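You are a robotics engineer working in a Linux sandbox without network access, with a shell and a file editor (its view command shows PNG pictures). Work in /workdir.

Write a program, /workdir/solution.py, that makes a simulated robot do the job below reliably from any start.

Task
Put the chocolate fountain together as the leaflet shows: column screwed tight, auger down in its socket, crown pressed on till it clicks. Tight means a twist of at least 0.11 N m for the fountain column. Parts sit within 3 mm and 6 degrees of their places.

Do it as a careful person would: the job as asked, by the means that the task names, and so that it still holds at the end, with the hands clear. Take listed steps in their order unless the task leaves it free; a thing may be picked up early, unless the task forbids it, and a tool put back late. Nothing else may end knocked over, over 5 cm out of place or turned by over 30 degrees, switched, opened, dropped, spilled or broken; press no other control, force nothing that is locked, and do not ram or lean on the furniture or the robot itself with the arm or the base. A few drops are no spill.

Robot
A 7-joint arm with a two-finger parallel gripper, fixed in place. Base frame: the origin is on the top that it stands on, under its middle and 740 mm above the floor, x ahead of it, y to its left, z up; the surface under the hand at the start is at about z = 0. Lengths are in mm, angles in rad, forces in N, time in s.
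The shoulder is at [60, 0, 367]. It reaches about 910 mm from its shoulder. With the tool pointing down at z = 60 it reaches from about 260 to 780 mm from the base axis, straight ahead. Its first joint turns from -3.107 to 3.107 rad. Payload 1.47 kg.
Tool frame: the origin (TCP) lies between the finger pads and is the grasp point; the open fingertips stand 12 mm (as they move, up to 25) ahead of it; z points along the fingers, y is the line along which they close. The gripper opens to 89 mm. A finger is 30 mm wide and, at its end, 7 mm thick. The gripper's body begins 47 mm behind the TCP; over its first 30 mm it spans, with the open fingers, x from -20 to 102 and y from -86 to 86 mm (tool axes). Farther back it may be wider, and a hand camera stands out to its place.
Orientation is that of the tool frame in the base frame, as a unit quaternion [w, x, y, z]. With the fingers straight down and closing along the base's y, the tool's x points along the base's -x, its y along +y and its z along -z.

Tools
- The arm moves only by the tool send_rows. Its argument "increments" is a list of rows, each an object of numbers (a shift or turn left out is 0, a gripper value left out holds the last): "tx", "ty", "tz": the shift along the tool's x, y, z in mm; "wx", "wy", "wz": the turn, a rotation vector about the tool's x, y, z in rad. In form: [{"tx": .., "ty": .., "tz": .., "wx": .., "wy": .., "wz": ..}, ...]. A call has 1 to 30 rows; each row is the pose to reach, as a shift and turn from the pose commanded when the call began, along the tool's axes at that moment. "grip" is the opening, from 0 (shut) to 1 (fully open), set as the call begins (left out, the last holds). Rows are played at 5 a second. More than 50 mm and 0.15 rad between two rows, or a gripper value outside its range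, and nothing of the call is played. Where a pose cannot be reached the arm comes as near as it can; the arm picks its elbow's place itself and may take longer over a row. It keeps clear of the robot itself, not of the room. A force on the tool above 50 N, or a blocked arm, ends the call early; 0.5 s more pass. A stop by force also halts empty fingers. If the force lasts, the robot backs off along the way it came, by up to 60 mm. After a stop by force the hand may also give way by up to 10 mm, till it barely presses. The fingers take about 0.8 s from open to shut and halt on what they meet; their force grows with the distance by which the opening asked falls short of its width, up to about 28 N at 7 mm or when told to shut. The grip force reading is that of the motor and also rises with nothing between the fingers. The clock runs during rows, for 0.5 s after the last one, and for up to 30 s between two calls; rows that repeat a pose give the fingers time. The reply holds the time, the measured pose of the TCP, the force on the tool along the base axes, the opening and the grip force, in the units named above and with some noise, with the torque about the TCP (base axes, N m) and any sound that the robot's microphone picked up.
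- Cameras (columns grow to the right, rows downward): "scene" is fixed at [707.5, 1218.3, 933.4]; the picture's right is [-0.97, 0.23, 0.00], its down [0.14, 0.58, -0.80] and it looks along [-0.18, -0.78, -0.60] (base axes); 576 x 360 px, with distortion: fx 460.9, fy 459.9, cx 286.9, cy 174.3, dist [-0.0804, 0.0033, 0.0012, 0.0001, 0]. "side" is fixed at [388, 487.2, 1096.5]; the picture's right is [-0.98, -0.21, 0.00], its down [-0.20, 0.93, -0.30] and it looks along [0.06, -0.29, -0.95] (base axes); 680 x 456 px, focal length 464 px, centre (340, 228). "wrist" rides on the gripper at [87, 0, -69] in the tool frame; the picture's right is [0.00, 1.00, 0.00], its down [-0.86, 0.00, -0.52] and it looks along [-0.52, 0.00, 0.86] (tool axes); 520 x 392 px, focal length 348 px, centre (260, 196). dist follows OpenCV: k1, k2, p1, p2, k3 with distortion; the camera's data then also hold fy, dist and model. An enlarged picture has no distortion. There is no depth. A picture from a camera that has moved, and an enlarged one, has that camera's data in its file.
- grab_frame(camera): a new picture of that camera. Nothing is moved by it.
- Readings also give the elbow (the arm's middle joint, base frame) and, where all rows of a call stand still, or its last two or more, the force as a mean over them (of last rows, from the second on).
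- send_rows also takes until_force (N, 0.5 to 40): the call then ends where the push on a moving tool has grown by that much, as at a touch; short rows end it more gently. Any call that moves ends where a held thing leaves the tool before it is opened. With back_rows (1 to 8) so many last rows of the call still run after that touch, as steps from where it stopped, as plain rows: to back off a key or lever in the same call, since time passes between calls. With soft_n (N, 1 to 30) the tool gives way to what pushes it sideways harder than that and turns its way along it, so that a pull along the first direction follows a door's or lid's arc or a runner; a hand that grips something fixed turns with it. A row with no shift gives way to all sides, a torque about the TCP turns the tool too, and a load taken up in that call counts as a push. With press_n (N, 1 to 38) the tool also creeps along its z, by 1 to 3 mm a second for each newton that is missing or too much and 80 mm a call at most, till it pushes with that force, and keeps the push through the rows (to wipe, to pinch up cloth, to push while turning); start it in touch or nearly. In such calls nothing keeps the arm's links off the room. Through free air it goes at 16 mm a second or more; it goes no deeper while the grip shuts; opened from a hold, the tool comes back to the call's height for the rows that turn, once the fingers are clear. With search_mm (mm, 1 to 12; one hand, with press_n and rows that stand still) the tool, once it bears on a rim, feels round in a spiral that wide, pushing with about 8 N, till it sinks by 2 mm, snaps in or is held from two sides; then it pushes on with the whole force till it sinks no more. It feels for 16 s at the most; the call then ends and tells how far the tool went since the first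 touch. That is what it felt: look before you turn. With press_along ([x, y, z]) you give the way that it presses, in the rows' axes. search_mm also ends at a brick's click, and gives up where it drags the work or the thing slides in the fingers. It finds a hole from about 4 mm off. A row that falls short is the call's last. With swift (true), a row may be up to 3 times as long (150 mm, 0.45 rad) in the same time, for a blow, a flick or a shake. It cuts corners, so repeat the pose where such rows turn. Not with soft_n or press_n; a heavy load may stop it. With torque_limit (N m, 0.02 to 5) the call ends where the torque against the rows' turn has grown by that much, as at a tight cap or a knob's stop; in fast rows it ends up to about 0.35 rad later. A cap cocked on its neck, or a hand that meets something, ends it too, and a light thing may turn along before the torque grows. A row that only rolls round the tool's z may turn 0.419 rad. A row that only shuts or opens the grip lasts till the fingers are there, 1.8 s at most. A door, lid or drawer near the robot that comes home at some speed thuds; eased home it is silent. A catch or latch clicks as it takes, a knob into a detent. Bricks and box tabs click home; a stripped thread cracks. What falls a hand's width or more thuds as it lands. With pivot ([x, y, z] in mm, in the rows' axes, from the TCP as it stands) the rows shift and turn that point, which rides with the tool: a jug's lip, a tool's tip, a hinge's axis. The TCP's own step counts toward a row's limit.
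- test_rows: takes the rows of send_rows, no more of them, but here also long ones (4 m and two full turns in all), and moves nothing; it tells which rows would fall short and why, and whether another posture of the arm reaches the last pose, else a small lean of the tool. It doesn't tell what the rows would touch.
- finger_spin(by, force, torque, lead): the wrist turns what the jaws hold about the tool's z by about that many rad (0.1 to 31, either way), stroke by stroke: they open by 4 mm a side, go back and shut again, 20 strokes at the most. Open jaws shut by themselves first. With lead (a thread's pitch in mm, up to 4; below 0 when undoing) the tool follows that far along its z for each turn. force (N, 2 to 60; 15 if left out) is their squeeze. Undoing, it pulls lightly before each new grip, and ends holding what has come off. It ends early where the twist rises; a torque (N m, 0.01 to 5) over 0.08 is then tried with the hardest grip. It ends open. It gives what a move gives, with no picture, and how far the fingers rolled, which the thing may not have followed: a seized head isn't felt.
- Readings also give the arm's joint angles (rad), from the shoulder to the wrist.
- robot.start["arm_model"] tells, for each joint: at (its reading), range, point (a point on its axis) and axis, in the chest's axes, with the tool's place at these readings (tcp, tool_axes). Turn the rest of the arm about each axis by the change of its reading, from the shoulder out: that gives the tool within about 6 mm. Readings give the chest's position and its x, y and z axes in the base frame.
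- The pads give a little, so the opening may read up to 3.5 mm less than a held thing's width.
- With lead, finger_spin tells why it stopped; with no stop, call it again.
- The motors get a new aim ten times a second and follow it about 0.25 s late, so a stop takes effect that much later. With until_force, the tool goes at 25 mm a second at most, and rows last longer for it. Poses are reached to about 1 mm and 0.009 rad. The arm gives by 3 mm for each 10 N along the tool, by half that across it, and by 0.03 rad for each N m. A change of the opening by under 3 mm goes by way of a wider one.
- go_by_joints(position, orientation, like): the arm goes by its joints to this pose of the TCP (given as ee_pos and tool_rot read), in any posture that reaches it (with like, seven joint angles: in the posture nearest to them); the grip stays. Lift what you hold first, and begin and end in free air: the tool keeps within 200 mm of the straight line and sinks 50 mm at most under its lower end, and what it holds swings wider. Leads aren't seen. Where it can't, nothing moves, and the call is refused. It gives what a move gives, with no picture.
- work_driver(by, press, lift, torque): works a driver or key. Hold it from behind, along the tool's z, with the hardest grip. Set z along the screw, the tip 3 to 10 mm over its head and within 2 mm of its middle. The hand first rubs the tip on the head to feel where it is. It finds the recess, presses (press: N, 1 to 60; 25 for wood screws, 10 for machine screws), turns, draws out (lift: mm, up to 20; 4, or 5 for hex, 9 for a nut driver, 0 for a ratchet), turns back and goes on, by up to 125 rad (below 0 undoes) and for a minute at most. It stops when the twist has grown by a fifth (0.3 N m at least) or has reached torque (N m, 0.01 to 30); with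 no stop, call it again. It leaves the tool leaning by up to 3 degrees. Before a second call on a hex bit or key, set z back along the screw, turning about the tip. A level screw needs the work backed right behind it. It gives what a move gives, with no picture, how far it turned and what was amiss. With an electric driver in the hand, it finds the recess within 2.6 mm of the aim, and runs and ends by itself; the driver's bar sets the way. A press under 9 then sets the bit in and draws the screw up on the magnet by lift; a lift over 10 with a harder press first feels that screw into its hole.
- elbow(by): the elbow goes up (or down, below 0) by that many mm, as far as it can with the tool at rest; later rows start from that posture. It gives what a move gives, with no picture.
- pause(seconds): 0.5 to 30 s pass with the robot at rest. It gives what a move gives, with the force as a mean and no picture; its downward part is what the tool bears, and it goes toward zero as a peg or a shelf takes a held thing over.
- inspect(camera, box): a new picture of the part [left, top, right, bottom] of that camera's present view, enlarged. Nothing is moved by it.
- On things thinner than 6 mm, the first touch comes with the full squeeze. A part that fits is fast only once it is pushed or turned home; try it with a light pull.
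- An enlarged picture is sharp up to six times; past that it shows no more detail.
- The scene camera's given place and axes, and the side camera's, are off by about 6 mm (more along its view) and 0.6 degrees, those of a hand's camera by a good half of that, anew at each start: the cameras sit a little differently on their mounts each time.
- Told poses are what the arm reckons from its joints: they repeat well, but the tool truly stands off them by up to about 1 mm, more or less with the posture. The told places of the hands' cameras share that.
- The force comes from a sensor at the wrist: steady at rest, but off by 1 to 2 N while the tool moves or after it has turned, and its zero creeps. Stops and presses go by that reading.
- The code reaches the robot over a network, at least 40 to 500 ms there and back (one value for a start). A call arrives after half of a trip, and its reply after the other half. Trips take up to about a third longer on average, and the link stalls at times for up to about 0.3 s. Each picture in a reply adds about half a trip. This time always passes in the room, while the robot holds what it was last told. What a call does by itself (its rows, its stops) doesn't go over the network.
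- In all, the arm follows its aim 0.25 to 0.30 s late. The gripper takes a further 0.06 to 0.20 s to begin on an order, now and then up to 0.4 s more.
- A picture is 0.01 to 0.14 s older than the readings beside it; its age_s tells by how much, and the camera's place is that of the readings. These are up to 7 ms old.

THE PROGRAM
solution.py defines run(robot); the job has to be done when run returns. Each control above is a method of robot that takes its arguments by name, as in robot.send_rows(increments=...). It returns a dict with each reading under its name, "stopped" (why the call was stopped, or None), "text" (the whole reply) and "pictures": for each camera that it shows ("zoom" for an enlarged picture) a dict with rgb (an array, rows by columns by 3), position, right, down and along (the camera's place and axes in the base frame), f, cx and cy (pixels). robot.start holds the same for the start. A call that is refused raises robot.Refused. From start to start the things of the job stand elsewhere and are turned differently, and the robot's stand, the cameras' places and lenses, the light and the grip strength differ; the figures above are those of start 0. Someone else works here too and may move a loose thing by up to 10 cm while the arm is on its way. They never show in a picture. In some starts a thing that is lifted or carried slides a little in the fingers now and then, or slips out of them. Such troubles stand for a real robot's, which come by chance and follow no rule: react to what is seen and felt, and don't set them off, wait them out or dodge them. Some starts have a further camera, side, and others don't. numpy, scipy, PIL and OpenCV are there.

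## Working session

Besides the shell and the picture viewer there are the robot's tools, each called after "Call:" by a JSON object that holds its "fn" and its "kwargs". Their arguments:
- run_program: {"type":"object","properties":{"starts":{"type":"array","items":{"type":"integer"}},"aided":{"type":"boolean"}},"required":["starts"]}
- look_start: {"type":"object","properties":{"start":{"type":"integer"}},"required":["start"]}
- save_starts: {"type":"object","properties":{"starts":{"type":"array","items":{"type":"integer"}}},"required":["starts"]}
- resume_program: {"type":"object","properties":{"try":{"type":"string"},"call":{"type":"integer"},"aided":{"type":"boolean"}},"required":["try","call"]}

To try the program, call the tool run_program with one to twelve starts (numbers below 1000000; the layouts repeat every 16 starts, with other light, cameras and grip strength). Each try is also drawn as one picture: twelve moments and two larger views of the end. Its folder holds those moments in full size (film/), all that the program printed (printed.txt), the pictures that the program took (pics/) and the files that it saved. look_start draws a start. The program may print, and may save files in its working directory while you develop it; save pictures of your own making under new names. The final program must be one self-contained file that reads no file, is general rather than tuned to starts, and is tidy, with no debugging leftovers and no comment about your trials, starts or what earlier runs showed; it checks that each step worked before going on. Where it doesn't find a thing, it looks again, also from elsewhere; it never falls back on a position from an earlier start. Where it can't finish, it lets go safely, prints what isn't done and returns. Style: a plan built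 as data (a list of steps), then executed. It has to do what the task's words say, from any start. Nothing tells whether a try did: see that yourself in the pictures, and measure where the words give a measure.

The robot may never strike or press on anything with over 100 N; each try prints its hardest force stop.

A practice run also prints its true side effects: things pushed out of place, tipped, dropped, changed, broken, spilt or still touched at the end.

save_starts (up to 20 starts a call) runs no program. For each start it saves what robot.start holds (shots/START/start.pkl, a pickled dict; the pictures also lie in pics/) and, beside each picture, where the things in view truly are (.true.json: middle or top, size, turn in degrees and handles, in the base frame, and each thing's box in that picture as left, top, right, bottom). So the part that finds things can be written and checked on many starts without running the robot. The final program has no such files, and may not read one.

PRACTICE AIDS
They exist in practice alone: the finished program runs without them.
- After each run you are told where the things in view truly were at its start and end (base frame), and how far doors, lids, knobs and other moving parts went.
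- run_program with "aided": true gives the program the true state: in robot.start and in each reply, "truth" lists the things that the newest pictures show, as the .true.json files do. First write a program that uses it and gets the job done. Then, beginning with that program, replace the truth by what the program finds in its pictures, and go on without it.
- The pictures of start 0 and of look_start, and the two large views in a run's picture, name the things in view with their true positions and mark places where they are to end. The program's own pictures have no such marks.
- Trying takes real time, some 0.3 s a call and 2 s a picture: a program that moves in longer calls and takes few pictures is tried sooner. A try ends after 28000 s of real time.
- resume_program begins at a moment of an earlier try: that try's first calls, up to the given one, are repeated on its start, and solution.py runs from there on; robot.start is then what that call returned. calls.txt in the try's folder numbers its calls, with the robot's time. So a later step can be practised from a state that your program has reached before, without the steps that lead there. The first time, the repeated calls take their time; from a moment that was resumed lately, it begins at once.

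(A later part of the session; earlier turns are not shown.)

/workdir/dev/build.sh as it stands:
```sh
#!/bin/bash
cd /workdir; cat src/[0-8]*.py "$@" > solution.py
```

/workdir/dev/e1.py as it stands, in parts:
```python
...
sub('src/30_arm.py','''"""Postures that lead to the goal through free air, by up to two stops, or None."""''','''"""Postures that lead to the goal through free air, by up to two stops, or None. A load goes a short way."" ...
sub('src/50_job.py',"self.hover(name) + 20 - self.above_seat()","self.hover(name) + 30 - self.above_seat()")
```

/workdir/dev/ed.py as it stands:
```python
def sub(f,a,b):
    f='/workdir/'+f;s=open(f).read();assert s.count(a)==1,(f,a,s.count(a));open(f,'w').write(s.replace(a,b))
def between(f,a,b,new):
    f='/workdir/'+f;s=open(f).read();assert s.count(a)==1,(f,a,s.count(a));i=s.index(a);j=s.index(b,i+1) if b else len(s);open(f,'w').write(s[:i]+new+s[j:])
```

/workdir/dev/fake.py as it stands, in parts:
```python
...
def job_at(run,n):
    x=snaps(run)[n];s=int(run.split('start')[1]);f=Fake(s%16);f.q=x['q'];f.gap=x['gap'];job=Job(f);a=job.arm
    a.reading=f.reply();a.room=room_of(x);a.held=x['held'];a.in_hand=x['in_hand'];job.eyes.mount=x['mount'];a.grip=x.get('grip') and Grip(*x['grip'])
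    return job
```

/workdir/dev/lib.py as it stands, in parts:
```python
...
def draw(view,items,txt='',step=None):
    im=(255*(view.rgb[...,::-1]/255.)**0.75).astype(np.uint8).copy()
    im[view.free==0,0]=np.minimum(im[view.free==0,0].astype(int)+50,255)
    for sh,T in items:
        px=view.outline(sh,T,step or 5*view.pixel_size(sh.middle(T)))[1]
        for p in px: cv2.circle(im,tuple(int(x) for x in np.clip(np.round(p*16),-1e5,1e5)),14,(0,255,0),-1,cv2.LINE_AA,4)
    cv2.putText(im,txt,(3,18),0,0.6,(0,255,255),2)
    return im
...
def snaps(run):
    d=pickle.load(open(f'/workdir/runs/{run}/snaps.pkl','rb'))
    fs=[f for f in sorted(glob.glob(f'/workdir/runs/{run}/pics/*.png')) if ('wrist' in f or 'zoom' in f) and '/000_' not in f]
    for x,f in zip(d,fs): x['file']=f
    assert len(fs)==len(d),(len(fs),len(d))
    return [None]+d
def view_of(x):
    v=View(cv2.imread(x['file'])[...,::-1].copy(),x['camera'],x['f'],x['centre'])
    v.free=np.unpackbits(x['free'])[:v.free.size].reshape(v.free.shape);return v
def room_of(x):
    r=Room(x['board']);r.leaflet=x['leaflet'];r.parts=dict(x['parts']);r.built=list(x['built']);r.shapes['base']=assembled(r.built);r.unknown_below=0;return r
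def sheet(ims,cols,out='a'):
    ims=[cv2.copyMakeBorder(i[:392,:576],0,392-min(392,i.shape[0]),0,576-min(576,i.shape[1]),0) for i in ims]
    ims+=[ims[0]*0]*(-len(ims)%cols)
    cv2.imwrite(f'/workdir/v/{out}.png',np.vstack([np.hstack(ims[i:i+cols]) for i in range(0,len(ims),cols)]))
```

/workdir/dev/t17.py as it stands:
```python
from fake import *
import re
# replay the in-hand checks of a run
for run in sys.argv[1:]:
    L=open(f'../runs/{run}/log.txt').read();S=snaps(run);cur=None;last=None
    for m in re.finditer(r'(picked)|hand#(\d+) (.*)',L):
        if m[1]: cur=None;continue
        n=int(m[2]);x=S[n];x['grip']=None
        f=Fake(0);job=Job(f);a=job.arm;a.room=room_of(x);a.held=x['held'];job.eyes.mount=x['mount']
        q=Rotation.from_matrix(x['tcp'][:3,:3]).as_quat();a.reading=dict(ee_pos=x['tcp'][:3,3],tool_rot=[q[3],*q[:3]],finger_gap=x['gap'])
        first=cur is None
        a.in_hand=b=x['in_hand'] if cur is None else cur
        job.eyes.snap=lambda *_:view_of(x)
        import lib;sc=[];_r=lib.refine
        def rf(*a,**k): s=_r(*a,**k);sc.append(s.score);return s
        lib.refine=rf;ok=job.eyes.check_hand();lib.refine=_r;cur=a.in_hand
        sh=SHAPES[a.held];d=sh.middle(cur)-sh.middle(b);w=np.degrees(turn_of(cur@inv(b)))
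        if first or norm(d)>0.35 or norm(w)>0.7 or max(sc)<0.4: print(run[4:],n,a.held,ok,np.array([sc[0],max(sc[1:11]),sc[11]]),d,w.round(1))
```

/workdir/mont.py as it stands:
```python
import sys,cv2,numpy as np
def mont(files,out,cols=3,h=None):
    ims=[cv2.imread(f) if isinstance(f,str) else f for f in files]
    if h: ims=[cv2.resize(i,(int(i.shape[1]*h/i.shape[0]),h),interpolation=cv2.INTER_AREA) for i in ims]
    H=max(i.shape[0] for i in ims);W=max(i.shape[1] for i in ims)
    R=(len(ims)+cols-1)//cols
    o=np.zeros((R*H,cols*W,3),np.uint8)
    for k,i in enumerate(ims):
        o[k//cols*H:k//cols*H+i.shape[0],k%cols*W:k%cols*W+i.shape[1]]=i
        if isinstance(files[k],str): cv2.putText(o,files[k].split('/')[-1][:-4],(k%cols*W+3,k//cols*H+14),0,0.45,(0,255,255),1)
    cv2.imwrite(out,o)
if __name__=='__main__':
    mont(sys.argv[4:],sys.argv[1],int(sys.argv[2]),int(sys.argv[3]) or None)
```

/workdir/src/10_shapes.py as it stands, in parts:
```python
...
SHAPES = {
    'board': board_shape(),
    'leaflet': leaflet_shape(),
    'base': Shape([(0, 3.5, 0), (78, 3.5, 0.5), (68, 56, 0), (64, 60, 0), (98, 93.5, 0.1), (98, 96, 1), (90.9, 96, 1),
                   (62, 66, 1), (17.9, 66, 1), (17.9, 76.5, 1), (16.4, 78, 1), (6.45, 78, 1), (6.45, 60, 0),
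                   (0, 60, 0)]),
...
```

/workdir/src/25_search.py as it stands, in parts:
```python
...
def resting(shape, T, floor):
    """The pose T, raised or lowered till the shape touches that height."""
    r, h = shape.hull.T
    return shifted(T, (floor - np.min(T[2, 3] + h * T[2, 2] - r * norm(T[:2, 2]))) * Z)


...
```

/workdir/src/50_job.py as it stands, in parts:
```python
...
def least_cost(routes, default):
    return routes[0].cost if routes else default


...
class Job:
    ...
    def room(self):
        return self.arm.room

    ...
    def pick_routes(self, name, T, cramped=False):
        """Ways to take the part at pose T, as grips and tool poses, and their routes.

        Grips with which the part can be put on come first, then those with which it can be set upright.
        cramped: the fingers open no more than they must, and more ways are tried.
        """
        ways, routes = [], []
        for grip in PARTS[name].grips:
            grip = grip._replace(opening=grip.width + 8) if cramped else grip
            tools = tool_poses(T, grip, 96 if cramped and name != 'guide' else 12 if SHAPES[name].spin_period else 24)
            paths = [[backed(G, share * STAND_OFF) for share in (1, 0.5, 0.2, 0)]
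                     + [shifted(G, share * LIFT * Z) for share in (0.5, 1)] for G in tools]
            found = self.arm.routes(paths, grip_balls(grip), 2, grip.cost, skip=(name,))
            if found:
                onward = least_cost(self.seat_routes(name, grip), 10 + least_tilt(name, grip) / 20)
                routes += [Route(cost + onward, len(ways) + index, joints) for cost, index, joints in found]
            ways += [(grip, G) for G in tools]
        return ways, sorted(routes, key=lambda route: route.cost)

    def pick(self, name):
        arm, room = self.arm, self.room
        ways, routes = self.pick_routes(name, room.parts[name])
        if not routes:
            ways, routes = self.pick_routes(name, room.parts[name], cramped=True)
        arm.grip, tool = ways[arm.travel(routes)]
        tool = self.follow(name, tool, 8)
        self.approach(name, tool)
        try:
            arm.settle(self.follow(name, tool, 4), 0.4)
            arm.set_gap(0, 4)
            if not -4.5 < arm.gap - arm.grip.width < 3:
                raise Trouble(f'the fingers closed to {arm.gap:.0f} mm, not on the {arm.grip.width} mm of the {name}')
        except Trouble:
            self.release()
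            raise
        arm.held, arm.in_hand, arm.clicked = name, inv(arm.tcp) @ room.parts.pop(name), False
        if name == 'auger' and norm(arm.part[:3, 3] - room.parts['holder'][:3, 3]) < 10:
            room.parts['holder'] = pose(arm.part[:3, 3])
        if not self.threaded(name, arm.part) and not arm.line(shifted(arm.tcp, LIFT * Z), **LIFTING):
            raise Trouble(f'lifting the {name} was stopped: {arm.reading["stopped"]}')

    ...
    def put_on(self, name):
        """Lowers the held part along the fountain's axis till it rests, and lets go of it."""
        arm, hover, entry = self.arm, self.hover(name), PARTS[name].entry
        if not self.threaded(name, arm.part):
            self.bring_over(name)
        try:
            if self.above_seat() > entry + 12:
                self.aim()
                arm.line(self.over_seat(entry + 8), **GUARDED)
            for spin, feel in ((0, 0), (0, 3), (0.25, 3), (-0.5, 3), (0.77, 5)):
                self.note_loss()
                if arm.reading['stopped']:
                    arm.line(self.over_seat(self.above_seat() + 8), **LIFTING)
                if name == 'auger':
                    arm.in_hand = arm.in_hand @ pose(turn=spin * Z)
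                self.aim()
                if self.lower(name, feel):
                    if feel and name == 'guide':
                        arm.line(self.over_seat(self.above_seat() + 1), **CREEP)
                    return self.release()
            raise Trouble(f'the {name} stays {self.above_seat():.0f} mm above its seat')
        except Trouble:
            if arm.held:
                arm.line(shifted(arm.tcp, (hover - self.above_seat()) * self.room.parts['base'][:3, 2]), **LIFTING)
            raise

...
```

```bash
cd /workdir/dev && python3 - <<'EOF'
s=open('t17.py').read()
s=s.replace("np.array([sc[0],max(sc[1:11]),sc[11]])","np.array([sc[0],max(sc[1:])]),len(sc)").replace("if first or","if len(sc)<12 or first and a.held=='auger' or").replace("or max(sc)<0.4","or sc[0]<0.33").replace("norm(d)>0.35 or norm(w)>0.7","norm(d)>0.6 or norm(w)>1")
open('t17.py','w').write(s)
EOF
python3 t17.py 029_start143 029_start138 029_start129 028_start122 028_start119 027_start104 027_start109 028_start124 | head -70; python3 t17.py 029_start132 | grep -v ' 1[26] ' | head
```

```text
start143 36 auger True [0.41 0.4 ] 12 [-0.04 -0.39 -0.02] [-0.1  0.   0.1]
start143 58 large tier True [0.32 0.45] 12 [ 0.34  0.34 -0.23] [-0.5 -0.3  0.5]
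start143 102 crown True [0.62 0.74] 12 [-0.49 -0.38  0.64] [ 0.1  0.3 -0. ]
start138 36 auger True [0.49 0.51] 12 [ 0.05 -0.03  0.04] [-0.2 -0.1 -0. ]
start138 86 crown True [0.07 0.73] 12 [4.33 0.02 4.27] [-0.   2.5 -0. ]
start138 103 guide True [0.57 0.66] 16 [-0.   -0.39 -0.5 ] [-0.   0.  -0.5]
start129 17 column True [0.52 0.68] 12 [ 0.73 -0.49 -0.41] [-0.1 -0.5  0. ]
start129 19 column True [0.41 0.69] 12 [-0.6   0.07  0.9 ] [-0.1 -0.5  0. ]
start129 37 auger True [0.43 0.29] 12 [-0.01 -0.49 -0.01] [-0.3 -0.  -0.3]
start122 38 auger True [0.37 0.37] 12 [0.01 0.29 0.01] [-0.1 -0.1 -0.1]
start119 37 auger True [0.41 0.42] 12 [-0.02  0.09 -0.02] [ 0.1  0.  -0.1]
start119 49 large tier True [0.46 0.67] 12 [-0.43 -0.44 -0.6 ] [ 0.  -0.9 -0. ]
start119 61 medium tier True [0.36 0.78] 12 [-0.98  0.59  0.25] [ 0.7  0.2 -0.4]
start119 102 guide True [0.48 0.67] 16 [-1.15  1.3   0.84] [ 0.  -0.3  0.1]
start104 36 auger True [0.41 0.32] 12 [0.01 0.14 0.  ] [-0.  0. -0.]
start104 60 medium tier True [0.71 0.77] 12 [ 0.12 -0.64  0.21] [-0. -0. -0.]
start104 62 medium tier True [0.36 0.71] 12 [ 0.64 -0.03  0.09] [ 0.2 -1.1 -0.2]
start104 89 crown True [0.72 0.76] 12 [-0.1  -0.8  -0.27] [ 0.3 -0.  -0.1]
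start109 37 auger True [0.45 0.46] 12 [-0.03 -0.48 -0.02] [ 0.1 -0.  -0. ]
start124 17 column True [0.27 0.76] 12 [-0.01 -0.02 13.58] [ 0. -0. -0.]
start124 35 auger True [0.51 0.54] 12 [-0.03 -0.07 -0.04] [ 0.1  0.1 -0.2]
start124 72 auger True [0.44 0.54] 12 [ 0.68 -0.1  -0.45] [-0.1  0.2  0.2]
start124 114 small tier True [0.82 0.82] 12 [-0.03 -1.07 -0.02] [ 0.  0. -0.]
start124 126 crown True [0.09 0.82] 12 [-0.03  0.42 15.1 ] [-0.3  0.  -0. ]
start124 143 guide True [0.37 0.67] 16 [ 0.93  0.72 -1.56] [-34.4  -5.4 -46. ]
start132 68 auger True [0.29 0.62] 3 [  3.89  -0.25 -19.08] [ 0.2 -1.  -0. ]
```

```bash
cd /workdir/dev; cat > e.py <<'EOF'
from ed import *
sub('src/50_job.py',"((0, 0), (0, 3), (0.25, 3), (-0.5, 3), (0.77, 5))","((0, 0), (0, 3), (0.52, 3), (-0.26, 3), (-0.52, 5))")
EOF
python3 e.py; cat > t15.py <<'EOF'
from fake import *
name='auger'
for run,n in (('029_start142',33),('029_start132',33),('029_start143',33),('029_start129',34),('028_start122',36),('027_start104',34),('027_start109',35),('029_start129',44),('029_start129',48),('029_start130',44),('029_start130',47)):
    job=job_at(run,n);T=job.room.parts[name]
    if T[2,2]<0.5 and n!=44: T=resting(SHAPES[name],T,-0.5)
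    for cr in (False,True):
        ways,routes=job.pick_routes(name,T,cr);d={}
        for r in routes: d.setdefault(int(r.index)//(96 if cr else 12),round(float(r.cost),1))
        print(run,n,cr,d)
        if routes and routes[0].cost<10: break
EOF
python3 t15.py; cat t14.py
```

```text
029_start142 33 False {0: 1.8, 1: 2.0, 3: 2.9, 5: 3.7, 2: 4.0, 7: 4.5, 8: 4.8, 4: 5.0, 6: 5.9, 13: 18.5, 14: 18.8}
029_start132 33 False {0: 1.5, 1: 2.0, 3: 2.8, 5: 3.7, 2: 4.0, 7: 4.4, 8: 4.9, 4: 5.1, 6: 6.0, 13: 18.2, 14: 18.3, 12: 18.5}
029_start143 33 False {1: 2.0, 3: 2.9, 5: 3.7, 2: 4.0, 7: 4.5, 8: 4.7, 4: 5.0, 6: 5.9, 13: 18.4, 14: 18.4, 12: 19.5}
029_start129 34 False {0: 1.5, 1: 2.0, 3: 2.8, 5: 3.7, 2: 4.0, 7: 4.4, 8: 4.7, 4: 5.0, 6: 5.9, 14: 18.3, 13: 18.3, 12: 18.5}
028_start122 36 False {1: 2.1, 3: 2.9, 5: 3.8, 2: 3.9, 7: 4.7, 8: 4.9, 4: 4.9, 6: 5.9, 13: 18.6, 14: 18.7}
027_start104 34 False {0: 1.8, 1: 2.0, 3: 2.9, 5: 3.7, 2: 3.9, 7: 4.5, 8: 4.6, 4: 4.9, 6: 5.8, 13: 18.3, 14: 18.7, 12: 20.2}
027_start109 35 False {0: 1.7, 1: 2.0, 3: 2.8, 5: 3.7, 2: 4.0, 7: 4.4, 8: 4.6, 4: 4.9, 6: 5.8, 13: 18.2, 14: 18.2, 12: 18.3}
029_start129 44 False {7: 5.0, 8: 5.1, 5: 5.7, 6: 7.0}
029_start129 48 False {7: 5.3, 8: 5.4, 9: 18.7, 10: 18.8, 11: 18.8, 12: 18.9, 13: 19.0, 14: 19.0}
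029_start130 44 False {11: 19.5, 12: 19.6}
029_start130 44 True {11: 19.5, 12: 19.6}
029_start130 47 False {}
029_start130 47 True {8: 5.6, 7: 5.9, 11: 19.1, 12: 19.1, 13: 19.3, 14: 19.3}
from fake import *
# offline planning: fallen parts at random places
rng=np.random.default_rng(int(sys.argv[1]))
order=['column','auger','large tier','medium tier','small tier','crown','guide']
for name in (sys.argv[2:] or order):
  for tilt in PARTS[name].fallen:
    out=[]
    for k in range(8):
        job=job_at('025_start14',16);a=job.arm;room=a.room
        for n in order[:order.index(name)]: room.build(n)
        room.parts.pop(name);sh=SHAPES[name]
        while 1:
            p=carry(room.board,(rng.uniform(-330,330),rng.uniform(-280,120),0))
            if room.distance(p[None]+30*Z,ground=False)[0]>min(sh.reach+30,110) and abs((np.abs(local(room.board,p)[:2])-BOARD_HALF).max())>sh.reach*0.8: break
        T=pose(turn=rng.uniform(0,7)*Z)@pose(turn=np.radians(tilt)*X);T=resting(sh,shifted(T,p-sh.middle(T)),room.ground(p));room.parts[name]=T
        job.eyes.spot=lambda n,T,*a:Sight(1,T);o=''
        t=time.time()
        try:
            for it in range(3):
                a.robot.send_rows0=Fake.send_rows
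                def sr(increments,grip=None,**k): a.robot.width=a.grip.width if a.grip else 0;return Fake.send_rows(a.robot,increments,grip)
                a.robot.send_rows=sr
                job.pick(name);w=job.seat_routes(name,a.grip);o+=f'g{degrees_between(a.grip.tool[:3,2],-Z):.0f} '
                if w:
                    a.rise(job.hover(name)+20-job.above_seat());a.travel(job.seat_routes(name,a.grip._replace(tool=inv(a.in_hand))));o+='OK';break
                job.set_down();T=room.parts[name];tl=degrees_between(T[:3,2],Z);o+=f'd{tl:.0f} '
                if tl<65: room.parts[name]=resting(sh,pose(T[:3,3]),room.ground(T[:3,3]))
        except Trouble as e: o+='FAIL '+str(e)[9:20]+str(local(room.board,p)[:2].round())
        if 'FAIL' in o and os.environ.get('W'):
            print(p,T[:3,2])
            for grip in PARTS[name].grips[5:]:
                paths=[[backed(G),G,shifted(G,45*Z)] for G in tool_poses(T,grip) if G[2,2]<-0.3]
                print(np.degrees(np.arctan2(grip.tool[0,2],-grip.tool[2,2])).round())
                if paths: why(a,paths,grip_balls(grip),(name,))
            sys.exit()
        out.append(o+f' {time.time()-t:.0f}s')
    print(name,tilt,' | '.join(out),flush=True)
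```

```bash
cd /workdir/dev; cat > e.py <<'EOF'
from ed import *
sub('src/50_job.py',"96 if cramped and name != 'guide' else 12 if SHAPES[name].spin_period else 24)","12 if keyed else 96 if cramped else 24)")
sub('src/50_job.py',"""        ways, routes = [], []
        for grip""","""        ways, routes, keyed = [], [], name == 'guide' or (name == 'auger' and T[2, 2] > 0.9)
        for grip""")
sub('src/50_job.py',"""        ways, routes = self.pick_routes(name, room.parts[name])
        if not routes:
            ways, routes = self.pick_routes(name, room.parts[name], cramped=True)
""","""        roomy, cramped = (self.pick_routes(name, room.parts[name], tight) for tight in (False, True))
        ways, routes = cramped if least_cost(cramped[1], 99) + 6 < least_cost(roomy[1], 99) else roomy
""")
EOF
python3 e.py; nproc; (python3 t14.py 1 auger & python3 t14.py 2 auger & python3 t14.py 3 crown guide & wait)
```

```text
2
crown 72 g60 OK 2s | g20 OK 2s | g85 OK 2s | g40 OK 2s | g60 OK 1s | g85 OK 2s | g60 OK 2s | g60 OK 3s
auger 90 g60 OK 3s | g60 OK 3s | g60 OK 3s | g90 d90 g60 OK 20s | g80 OK 3s | g60 OK 2s | g60 OK 3s | g90 d90 g60 OK 21s
auger 90 g90 d90 g60 OK 19s | g90 d90 g60 OK 20s | g60 OK 3s | g80 OK 3s | g90 d90 g60 OK 17s | g90 d90 g60 OK 13s | g80 OK 1s | g80 OK 2s
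crown 180 g110 d72 g40 OK 30s | g110 d72 g40 OK 22s | g110 d72 g60 OK 17s | g110 d72 g40 OK 15s | g110 d72 g60 OK 18s | g110 d72 g40 OK 18s | g110 d72 g40 OK 16s | g110 d72 g40 OK 17s
guide 128 g150 d128 g95 d0 g0 OK 10s | g95 d0 g0 OK 2s | g95 d0 g0 OK 2s | g120 d0 g0 OK 2s | g95 d0 g0 OK 2s | g95 d0 g0 OK 2s | g150 d128 g95 d0 g0 OK 12s | g150 d128 g95 d0 g0 OK 11s
guide 180 g150 d128 g95 d0 g0 OK 11s | g150 d128 g95 d0 g0 OK 13s | g150 d128 g95 d0 g0 OK 11s | g150 d128 g95 d0 g0 OK 10s | g150 d128 g95 d0 g0 OK 11s | g150 d128 g80 d0 g0 OK 12s | g150 d128 g95 d0 g0 OK 10s | g150 d128 g95 d0 g0 OK 11s
```

```bash
cd /workdir/dev; ./build.sh dev/x_log.py
```

```text
(no output)
```

Call:
{"fn": "run_program", "kwargs": {"starts": [129,130,142,132,152,157,147,150]}}

```text
start 129: the program ran to its end; ended at 814 s after 524 calls; force stops 0; side effects: none; picture: runs/030_start129/film.png
truly, at the start (base frame, mm): fountain base middle [415.0, -191.0, 58.0], turned -88.0 degrees; fountain auger middle [590.0, -324.0, 110.0], turned -179.0 degrees; large fountain tier middle [677.0, -219.0, 28.0], turned 92.0 degrees; medium fountain tier middle [129.0, -280.0, 26.0], turned 167.0 degrees; small fountain tier middle [239.0, -126.0, 24.0], turned 79.0 degrees; auger guide middle [262.0, -313.0, 26.0], turned -145.0 degrees; fountain column middle [412.0, -376.0, 93.0], turned 32.0 degrees; fountain crown middle [703.0, -340.0, 25.0], turned 89.0 degrees; red work board middle [423.0, -253.0, 20.0], turned -179.0 degrees
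truly, at the end (base frame, mm): fountain base middle [415.0, -191.0, 58.0], turned -88.0 degrees; fountain auger middle [415.0, -191.0, 170.0], turned 151.0 degrees; large fountain tier middle [415.0, -191.0, 136.0], turned 2.0 degrees; medium fountain tier middle [415.0, -191.0, 170.0], turned -147.0 degrees; small fountain tier middle [416.0, -192.0, 203.0], turned 124.0 degrees; auger guide middle [416.0, -192.0, 268.0], turned -90.0 degrees; fountain column middle [415.0, -191.0, 159.0], turned 36.0 degrees; fountain crown middle [415.0, -191.0, 244.0], turned -119.0 degrees; red work board middle [423.0, -253.0, 20.0], turned -179.0 degrees
Trying to put on the large tier: the fountain is no longer where it was seen.
The fountain is put together.

start 130: the program ran to its end; ended at 851 s after 543 calls; force stops 0; side effects: none; picture: runs/030_start130/film.png
truly, at the start (base frame, mm): fountain base middle [516.0, -120.0, 58.0], turned -45.0 degrees; fountain auger middle [470.0, 67.0, 110.0], turned -45.0 degrees; large fountain tier middle [317.0, 136.0, 28.0], turned -148.0 degrees; medium fountain tier middle [842.0, -269.0, 25.0], turned 139.0 degrees; small fountain tier middle [670.0, -225.0, 24.0], turned 15.0 degrees; auger guide middle [834.0, -122.0, 16.0], turned 85.0 degrees; fountain column middle [468.0, -443.0, 23.0], turned -46.0 degrees; fountain crown middle [226.0, -3.0, 23.0], turned 110.0 degrees
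truly, at the end (base frame, mm): fountain base middle [516.0, -120.0, 58.0], turned -45.0 degrees; fountain auger middle [516.0, -121.0, 170.0], turned -46.0 degrees; large fountain tier middle [516.0, -120.0, 136.0], turned 133.0 degrees; medium fountain tier middle [517.0, -120.0, 170.0], turned -118.0 degrees; small fountain tier middle [517.0, -120.0, 203.0], turned 29.0 degrees; auger guide middle [516.0, -120.0, 268.0], turned 134.0 degrees; fountain column middle [516.0, -120.0, 159.0], turned 180.0 degrees; fountain crown middle [516.0, -120.0, 244.0], turned 58.0 degrees
Trying to put on the small tier: the small tier is no longer where it was seen.
Trying to set the crown on the column: the fountain is no longer where it was seen.
The fountain is put together.

start 142: the program ran to its end; ended at 731 s after 466 calls; force stops 0; side effects: none; picture: runs/030_start142/film.png
truly, at the start (base frame, mm): fountain base middle [500.0, -230.0, 58.0], turned 180.0 degrees; fountain auger middle [665.0, -330.0, 110.0], turned 180.0 degrees; large fountain tier middle [801.0, -233.0, 28.0], turned 79.0 degrees; medium fountain tier middle [194.0, -310.0, 26.0], turned 166.0 degrees; small fountain tier middle [330.0, -185.0, 24.0], turned 180.0 degrees; auger guide middle [215.0, -180.0, 26.0], turned 180.0 degrees; fountain column middle [342.0, -274.0, 93.0], turned 123.0 degrees; fountain crown middle [649.0, -98.0, 20.0], turned 173.0 degrees; red work board middle [500.0, -255.0, 20.0], turned 180.0 degrees
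truly, at the end (base frame, mm): fountain base middle [500.0, -230.0, 58.0], turned 180.0 degrees; fountain auger middle [500.0, -230.0, 170.0], turned 177.0 degrees; large fountain tier middle [500.0, -230.0, 136.0], turned -11.0 degrees; medium fountain tier middle [500.0, -230.0, 170.0], turned -165.0 degrees; small fountain tier middle [500.0, -230.0, 203.0], turned 150.0 degrees; auger guide middle [499.0, -230.0, 268.0], turned -121.0 degrees; fountain column middle [500.0, -230.0, 159.0], turned 123.0 degrees; fountain crown middle [500.0, -230.0, 244.0], turned 92.0 degrees; red work board middle [500.0, -255.0, 20.0], turned 180.0 degrees
The fountain is put together.

start 132: the program ran to its end; ended at 804 s after 474 calls; force stops 0; side effects: none; picture: runs/030_start132/film.png
truly, at the start (base frame, mm): fountain base middle [400.0, -230.0, 58.0], turned 180.0 degrees; fountain auger middle [565.0, -330.0, 110.0], turned 180.0 degrees; large fountain tier middle [704.0, -184.0, 28.0], turned -146.0 degrees; medium fountain tier middle [202.0, -339.0, 26.0], turned 95.0 degrees; small fountain tier middle [59.0, -349.0, 24.0], turned 112.0 degrees; auger guide middle [169.0, -239.0, 26.0], turned -96.0 degrees; fountain column middle [454.0, -374.0, 93.0], turned 159.0 degrees; fountain crown middle [239.0, -145.0, 25.0], turned -118.0 degrees; red work board middle [400.0, -255.0, 20.0], turned 180.0 degrees
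truly, at the end (base frame, mm): fountain base middle [399.0, -230.0, 58.0], turned 179.0 degrees; fountain auger middle [399.0, -229.0, 170.0], turned 178.0 degrees; large fountain tier middle [400.0, -230.0, 136.0], turned 93.0 degrees; medium fountain tier middle [400.0, -230.0, 170.0], turned 94.0 degrees; small fountain tier middle [399.0, -230.0, 203.0], turned -144.0 degrees; auger guide middle [399.0, -229.0, 268.0], turned -59.0 degrees; fountain column middle [399.0, -230.0, 159.0], turned -167.0 degrees; fountain crown middle [399.0, -230.0, 244.0], turned -75.0 degrees; red work board middle [400.0, -255.0, 20.0], turned 180.0 degrees
The fountain is put together.

start 152: the program ran to its end; ended at 780 s after 484 calls; force stops 0; side effects: none; picture: runs/030_start152/film.png
truly, at the start (base frame, mm): fountain base middle [497.0, -203.0, 58.0], turned -86.0 degrees; fountain auger middle [665.0, -330.0, 110.0], turned 180.0 degrees; large fountain tier middle [860.0, -167.0, 25.0], turned -23.0 degrees; medium fountain tier middle [161.0, -328.0, 26.0], turned 151.0 degrees; small fountain tier middle [302.0, -90.0, 20.0], turned -99.0 degrees; auger guide middle [327.0, -237.0, 26.0], turned 39.0 degrees; fountain column middle [478.0, -378.0, 93.0], turned -120.0 degrees; fountain crown middle [651.0, -228.0, 25.0], turned 126.0 degrees
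truly, at the end (base frame, mm): fountain base middle [497.0, -203.0, 58.0], turned -86.0 degrees; fountain auger middle [497.0, -203.0, 170.0], turned -147.0 degrees; large fountain tier middle [496.0, -203.0, 136.0], turned -140.0 degrees; medium fountain tier middle [497.0, -203.0, 170.0], turned -147.0 degrees; small fountain tier middle [497.0, -203.0, 203.0], turned -127.0 degrees; auger guide middle [497.0, -202.0, 268.0], turned 93.0 degrees; fountain column middle [497.0, -203.0, 159.0], turned -105.0 degrees; fountain crown middle [497.0, -203.0, 244.0], turned 114.0 degrees; red work board middle [500.0, -255.0, 20.0], turned 180.0 degrees
The fountain is put together.

start 157: the program ran to its end; ended at 1245 s after 591 calls; force stops 0; side effects: none; picture: runs/030_start157/film.png
truly, at the start (base frame, mm): fountain base middle [443.0, -82.0, 54.0], turned 6.0 degrees; fountain auger middle [652.0, -287.0, 110.0], turned -180.0 degrees; large fountain tier middle [777.0, -79.0, 28.0], turned 116.0 degrees; medium fountain tier middle [223.0, -344.0, 26.0], turned -74.0 degrees; small fountain tier middle [271.0, -143.0, 24.0], turned 80.0 degrees; auger guide middle [272.0, 30.0, 16.0], turned 137.0 degrees; fountain column middle [337.0, -255.0, 93.0], turned 82.0 degrees; fountain crown middle [431.0, -322.0, 25.0], turned 4.0 degrees; red work board middle [487.0, -213.0, 20.0], turned -180.0 degrees
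truly, at the end (base frame, mm): fountain base middle [444.0, -80.0, 54.0], turned 0.0 degrees; fountain auger middle [444.0, -68.0, 165.0], turned -64.0 degrees; large fountain tier middle [444.0, -71.0, 131.0], turned -3.0 degrees; medium fountain tier middle [444.0, -68.0, 165.0], turned -90.0 degrees; small fountain tier middle [445.0, -65.0, 198.0], turned 80.0 degrees; auger guide middle [443.0, -58.0, 262.0], turned 119.0 degrees; fountain column middle [444.0, -69.0, 154.0], turned 136.0 degrees; fountain crown middle [444.0, -61.0, 239.0], turned 4.0 degrees; red work board middle [487.0, -213.0, 20.0], turned -180.0 degrees
Trying to lower the auger into its socket: the auger slipped out of the fingers.
Trying to lower the auger into its socket: the fingers met something on their way to the auger.
Trying to lower the auger into its socket: the auger has to be put down and gripped anew.
Trying to put on the medium tier: the medium tier slipped out of the fingers.
The fountain is put together.

start 147: the program ran to its end; ended at 836 s after 478 calls; force stops 0; side effects: none; picture: runs/030_start147/film.png
truly, at the start (base frame, mm): fountain base middle [450.0, -230.0, 58.0], turned 180.0 degrees; fountain auger middle [615.0, -330.0, 110.0], turned 180.0 degrees; large fountain tier middle [765.0, -296.0, 28.0], turned 43.0 degrees; medium fountain tier middle [67.0, -314.0, 22.0], turned -54.0 degrees; small fountain tier middle [244.0, -338.0, 24.0], turned 126.0 degrees; auger guide middle [367.0, -51.0, 16.0], turned -150.0 degrees; fountain column middle [379.0, -538.0, 22.0], turned 174.0 degrees; fountain crown middle [624.0, -137.0, 25.0], turned -160.0 degrees
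truly, at the end (base frame, mm): fountain base middle [450.0, -230.0, 58.0], turned 180.0 degrees; fountain auger middle [450.0, -230.0, 170.0], turned -180.0 degrees; large fountain tier middle [450.0, -230.0, 136.0], turned -60.0 degrees; medium fountain tier middle [450.0, -230.0, 170.0], turned -9.0 degrees; small fountain tier middle [450.0, -230.0, 203.0], turned 127.0 degrees; auger guide middle [450.0, -231.0, 268.0], turned -120.0 degrees; fountain column middle [450.0, -230.0, 159.0], turned 180.0 degrees; fountain crown middle [450.0, -230.0, 244.0], turned 171.0 degrees; red work board middle [450.0, -255.0, 20.0], turned 180.0 degrees
The fountain is put together.

start 150: the program ran to its end; ended at 1155 s after 554 calls; force stops 5, the hardest at 56 N; side effects: none; picture: runs/030_start150/film.png
truly, at the start (base frame, mm): fountain base middle [456.0, 163.0, 58.0], turned 135.0 degrees; fountain auger middle [692.0, 236.0, 110.0], turned -133.0 degrees; large fountain tier middle [666.0, 477.0, 26.0], turned -93.0 degrees; medium fountain tier middle [532.0, -86.0, 21.0], turned -82.0 degrees; small fountain tier middle [617.0, 50.0, 23.0], turned -20.0 degrees; auger guide middle [341.0, 28.0, 26.0], turned 150.0 degrees; fountain column middle [181.0, 207.0, 22.0], turned -132.0 degrees; fountain crown middle [511.0, 405.0, 15.0], turned 100.0 degrees; red work board middle [525.0, 167.0, 20.0], turned -133.0 degrees
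truly, at the end (base frame, mm): fountain base middle [534.0, 92.0, 94.0], turned 177.0 degrees; fountain auger middle [555.0, 214.0, 119.0], turned -179.0 degrees; large fountain tier middle [547.0, 170.0, 109.0], turned -173.0 degrees; medium fountain tier middle [552.0, 201.0, 116.0], turned -154.0 degrees; small fountain tier middle [619.0, 50.0, 22.0], turned -20.0 degrees; auger guide middle [342.0, 28.0, 26.0], turned 150.0 degrees; fountain column middle [550.0, 189.0, 115.0], turned 1.0 degrees; fountain crown middle [511.0, 405.0, 15.0], turned 100.0 degrees; red work board middle [525.0, 168.0, 20.0], turned -133.0 degrees
Trying to set the column on the base: the column has to be put down and gripped anew.
Trying to put on the medium tier: the medium tier stays 20 mm above its seat.
Trying to put on the medium tier: the medium tier has to be put down and gripped anew.
Trying to put on the medium tier: the arm was stopped: the force on the tool passed its limit at 50 N (the readings are from after the stop); the commanded pose is now the measured one.
Trying to put on the medium tier: the arm was stopped: the force on the tool passed its limit at 50 N (the readings are from after the stop); the commanded pose is now the measured one.
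Trying to put on the medium tier: the arm was stopped: the force on the tool passed its limit at 50 N (the readings are from after the stop); the commanded pose is now the measured one.
Trying to put on the medium tier: the arm was stopped: the force on the tool passed its limit at 54 N (the readings are from after the stop); the commanded pose is now the measured one.
Trying to put on the medium tier: the arm was stopped: the force on the tool passed its limit at 56 N (the readings are from after the stop); the commanded pose is now the measured one.
Trying to put on the medium tier: the medium tier slipped out of the fingers.
Trying to put on the medium tier: the medium tier is nowhere to be seen.
Trying to put on the medium tier: the medium tier is nowhere to be seen.
Not done: put on the medium tier; put on the small tier; set the crown on the column; press the crown till it clicks; put on the auger guide
```

```bash
cd /workdir/runs; sed -n '/put on the large/,/is nowhere/p' 030_start150/log.txt | sed 's/send_rows//;s/None \[\]//' | cut -c1-190 | head -62; grep -B2 -A3 'fount.*False' 030_start129/log.txt 030_start130/log.txt | cut -c22-200
```

```text
 515.8 == put on the large tier call 223
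 521.0  spot#51 large tier 0.58 [668.3 478.5  26.4] ax[-0.   7.4] t7.4 yaw-0 d [ 0.4 -1.   0.2]
 527.0  spot#52 large tier 0.69 [666.3 478.8  25.5] ax[0.2 6.9] t7.0 yaw-0 d [-2.   0.4 -0.9]
 535.9  spot#53 large tier 0.73 [666.6 478.2  25.4] ax[-0.   6.9] t6.9 yaw-0 d [ 0.3 -0.7 -0.1]
 544.9  picked large tier None lean -45 gap 51.6
 546.2  hand#54 True 0.7 d [ 0.1 -0.1  0. ] [-0.  0. -0.] y0.0 gap 51.6
 558.8  fount#55 True 0.37 d [0.7 0.8 0. ]
 560.7  hand#56 True 0.7 d [ 0.  -0.1  0. ] [0.1 0.1 0.1] y-0.1 gap 51.6
 572.9  fount#57 True 0.54 d [0.4 0.1 0. ]
 574.9  hand#58 True 0.77 d [0.  0.1 0. ] [0.  0.1 0. ] y0.0 gap 51.6
 588.0   call 264  stopped in row 25: TOUCH  [455.9, 168.2, 168.2] F [-0.5, -0.2, 0.2] M [0.02, -0.01, -0.01] gap 51.6 
 588.0  lower ('large tier', 0) True -0.0
 613.2  measure#62 large tier True [0.56, 0.5, 0.63, 0.52] 0.57 [-0.7 -1.  -0.1] ax[-0. -0.] t0.1 yaw-0 base [457.2 162.8  10.3] ax[-0.2  0. ] t0.2 yaw135
 613.2 == put on the medium tier call 278
 619.3  spot#63 medium tier 0.64 [531.9 -86.9  20.9] ax[ 4.9 -4.3] t6.6 yaw0 d [-4.2  1.1  2.1]
 626.5  spot#64 medium tier 0.71 [532.4 -85.6  21.2] ax[ 4.5 -4.6] t6.5 yaw-0 d [0.5 1.3 0.3]
 635.2  spot#65 medium tier 0.74 [532.9 -85.7  21.2] ax[ 4.8 -4.4] t6.5 yaw0 d [ 0.5 -0.1  0. ]
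 643.2  picked medium tier None lean 30 gap 46.4
 644.6  hand#66 True 0.69 d [0.2 0.6 0.4] [-0.2 -0.   0.1] y0.3 gap 46.4
 658.4  fount#67 True 0.51 d [ 0.1 -0.4 -0. ]
 660.4  hand#68 True 0.71 d [ 0.  0. -0.] [ 0.1  0.  -0. ] y0.3 gap 46.4
 671.0  fount#69 True 0.42 d [ 0.8  0.2 -0.1]
 673.1  hand#70 True 0.74 d [ 0.  0. -0.] [ 0.1 -0.  -0. ] y0.3 gap 46.4
 683.6   call 320  stopped in row 11: TOUCH  [459.9, 164.4, 222.4] F [-0.2, -0.6, -0.4] M [0.06, 0.07, -0.02] gap 46.4 
 683.6  lower ('medium tier', 0) False 21.0
 686.4  fount#71 True 0.47 d [-0.3 -0.3 -0. ]
 688.4  hand#72 True 0.72 d [-3.4 -0.4  1.5] [ 0.8 -8.4 -0.4] y-0.1 gap 46.4
 695.9   call 329  stopped in row 8: TOUCH  [457.1, 162.7, 221.2] F [-0.7, 0.1, 0.4] M [0.02, 0.02, 0.0] gap 46.4 
 702.1   call 330  stopped in row 3: it sank and bears again, or is held from two sides  [458.0, 164.2, 220.3] F [-0.5, -0.6, -0.3] M [-0.01, 0.0, 0.01] gap 45.5 
 702.1  lower ('medium tier', 3) False 18.8
 704.8  fount#73 True 0.47 d [-0.3  0.2 -0. ]
 706.8  hand#74 True 0.71 d [-2.7  0.2  0.8] [-0.6 -2.4  0.2] y0.1 gap 45.5
 714.3   call 339  stopped in row 5: TOUCH  [458.0, 163.1, 226.3] F [-2.5, 0.3, -1.1] M [0.0, 0.09, 0.0] gap 45.5 
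 733.0   call 340  None  [458.2, 163.5, 221.5] F [-6.3, -0.7, 3.6] M [0.0, 0.15, -0.04] gap 45.5 
 733.0  lower ('medium tier', 3) False 20.2
 734.4  fount#75 True 0.55 d [-0.6 -0.1 -0. ]
 736.4  hand#76 True 0.67 d [-0.1  0.  -0. ] [-0. -0.  0.] y0.1 gap 45.5
 742.2   call 348  stopped in row 3: TOUCH  [458.3, 163.2, 221.6] F [-2.5, 0.2, 1.9] M [0.0, 0.13, -0.02] gap 45.5 
 759.4   call 349  None  [457.9, 163.9, 221.5] F [-0.8, -0.5, 4.8] M [-0.04, 0.14, -0.02] gap 45.5 
 759.4  lower ('medium tier', 3) False 20.2
 760.7  fount#77 True 0.56 d [-0.1 -0.1 -0. ]
 762.8  hand#78 True 0.67 d [-0.  0.  0.] [ 0.1 -0.  -0. ] y0.1 gap 45.5
 768.7   call 357  stopped in row 4: TOUCH  [457.2, 163.2, 221.6] F [0.9, 0.6, 1.0] M [0.01, -0.01, 0.0] gap 45.5 
 774.4   call 358  stopped in row 3: it sank and bears again, or is held from two sides  [457.8, 164.1, 221.1] F [-0.4, -0.4, 0.2] M [-0.04, 0.01, 0.01] gap 45.5 
 774.4  lower ('medium tier', 5) False 19.9
 782.4  hand#79 True 0.73 d [-0.1 -0.1 -0. ] [ 0.1 -0.1 -0. ] y0.1 gap 45.5
 794.3   call 365  stopped in row 11: TOUCH  [579.4, 311.2, 57.1] F [-0.4, -0.3, 0.8] M [0.07, -0.05, 0.01] gap 45.5 
 800.9  set_down medium tier [579.2 309.7  25.5] ax[0. 0.] t0.0 yaw0
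 806.3  spot#80 base 0.46 [455.9 163.3  58. ] ax[-0.  -0.1] t0.1 yaw135 d [-0.9  1.  -0.1]
 810.9  spot#81 medium tier 0.73 [578.8 309.4  25.3] ax[ 0.3 -0.1] t0.3 yaw0 d [-0.4 -0.3 -0.2]
 815.9  spot#82 medium tier 0.71 [579.4 309.9  25.4] ax[-0.1 -0.3] t0.3 yaw0 d [0.5 0.5 0.2]
 823.4  spot#83 medium tier 0.77 [579.3 310.   25.3] ax[-0.  -0.2] t0.2 yaw0 d [-0.   0.1 -0.1]
 832.6  picked medium tier None lean 30 gap 45.5
 834.0  hand#84 True 0.72 d [-0.1  0.7 -0.1] [-0.   0.1  0. ] y0.2 gap 45.5
 845.7  fount#85 True 0.39 d [ 0.9 -0.9 -0. ]
 847.7  hand#86 True 0.68 d [ 3.8 -0.1  5.8] [ 0.2  0.5 -0.1] y0.2 gap 45.2
 858.1   call 400  stopped in row 19: the held thing left the tool  [458.6, 163.7, 249.9] F [1.8, 1.1, -6.2] M [0.01, -0.04, 0.02] gap 31.9 
 860.9  fount#87 True 0.29 d [ 0.1 -0.5  0. ]
 862.9  hand#88 False 0.16 d [0. 0. 0.] [0. 0. 0.] y0.2 gap 31.9
 872.2   joints off [-0.23, -0.27, 0.07, -0.05, 0.24, 0.41, 0.33]
 872.2   call 408 go_by_joints the force on the tool passed its limit at 50 N (the readings are from after the stop)  [553.1, 231.3, 287.2] F [-5.2, -1.4, 4.3] M [0.15, 0.65, -0.29] gap 13.6
 872.2 !! set_down the arm was stopped: the force on the tool passed its limit at 50 N (the readings are from after the stop); the commanded pose is now the measured one
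 392.1  picked large tier None lean 45 gap 51.3
 393.2  hand#49 True 0.66 d [-0.1 -0.6 -0. ] [-0. -0.  0.] y-0.0 gap 51.3
 401.0  fount#50 False 0.13 d [0. 0. 0.]
 411.9   call 225 send_rows stopped in row 7: TOUCH None [] [603.6, -184.0, 65.8] F [-0.5, 0.2, 0.9] M [-0.05, -0.05, -0.03] gap 51.3 
 417.1  set_down large tier [ 601.8 -190.    27.5] ax[0. 0.] t0.0 yaw0
 421.5  spot#51 base 0.61 [ 415.9 -191.1   57.9] ax[-0.1 -0.1] t0.1 yaw-89 d [ 0.5 -0.2 -0.2]

 669.9  picked crown None lean 60 gap 53.7
 671.0  hand#93 True 0.63 d [0.1 0.5 0.1] [-0.1 -0.1  0.1] y0.2 gap 53.7
 679.6  fount#94 False 0.22 d [0. 0. 0.]
 691.2   call 420 send_rows stopped in row 11: TOUCH None [] [337.7, 11.1, 53.6] F [0.2, -0.3, -0.1] M [0.06, 0.02, -0.03] gap 52.4 
 696.3  set_down crown [338.6  11.2  25. ] ax[0. 0.] t0.0 yaw0
 702.0  spot#95 base 0.55 [ 517.7 -122.    57.5] ax[-0.1  0.2] t0.2 yaw-46 d [ 0.7 -1.6 -0.6]
```

```bash
cd /workdir/dev; cat > t15.py <<'EOF'
from lib import *
ims=[]
S=snaps('030_start150')
for n in (70,72,74,78,79,86):
    x=S[n];v=view_of(x);T=x['tcp']@S[n+1]['in_hand'];sh=SHAPES[x['held']]
    ims.append(draw(v,[(sh,T)],str(n),3))
for run,n in (('030_start150',88),('030_start129',50),('030_start130',94)):
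    x=snaps(run)[n];v=view_of(x);r=room_of(x)
    ims.append(draw(v,[(r.shapes['base'],r.parts['base'])],str(n),5))
sheet(ims,3)
EOF
python3 t15.py
```

```text
(no output)
```

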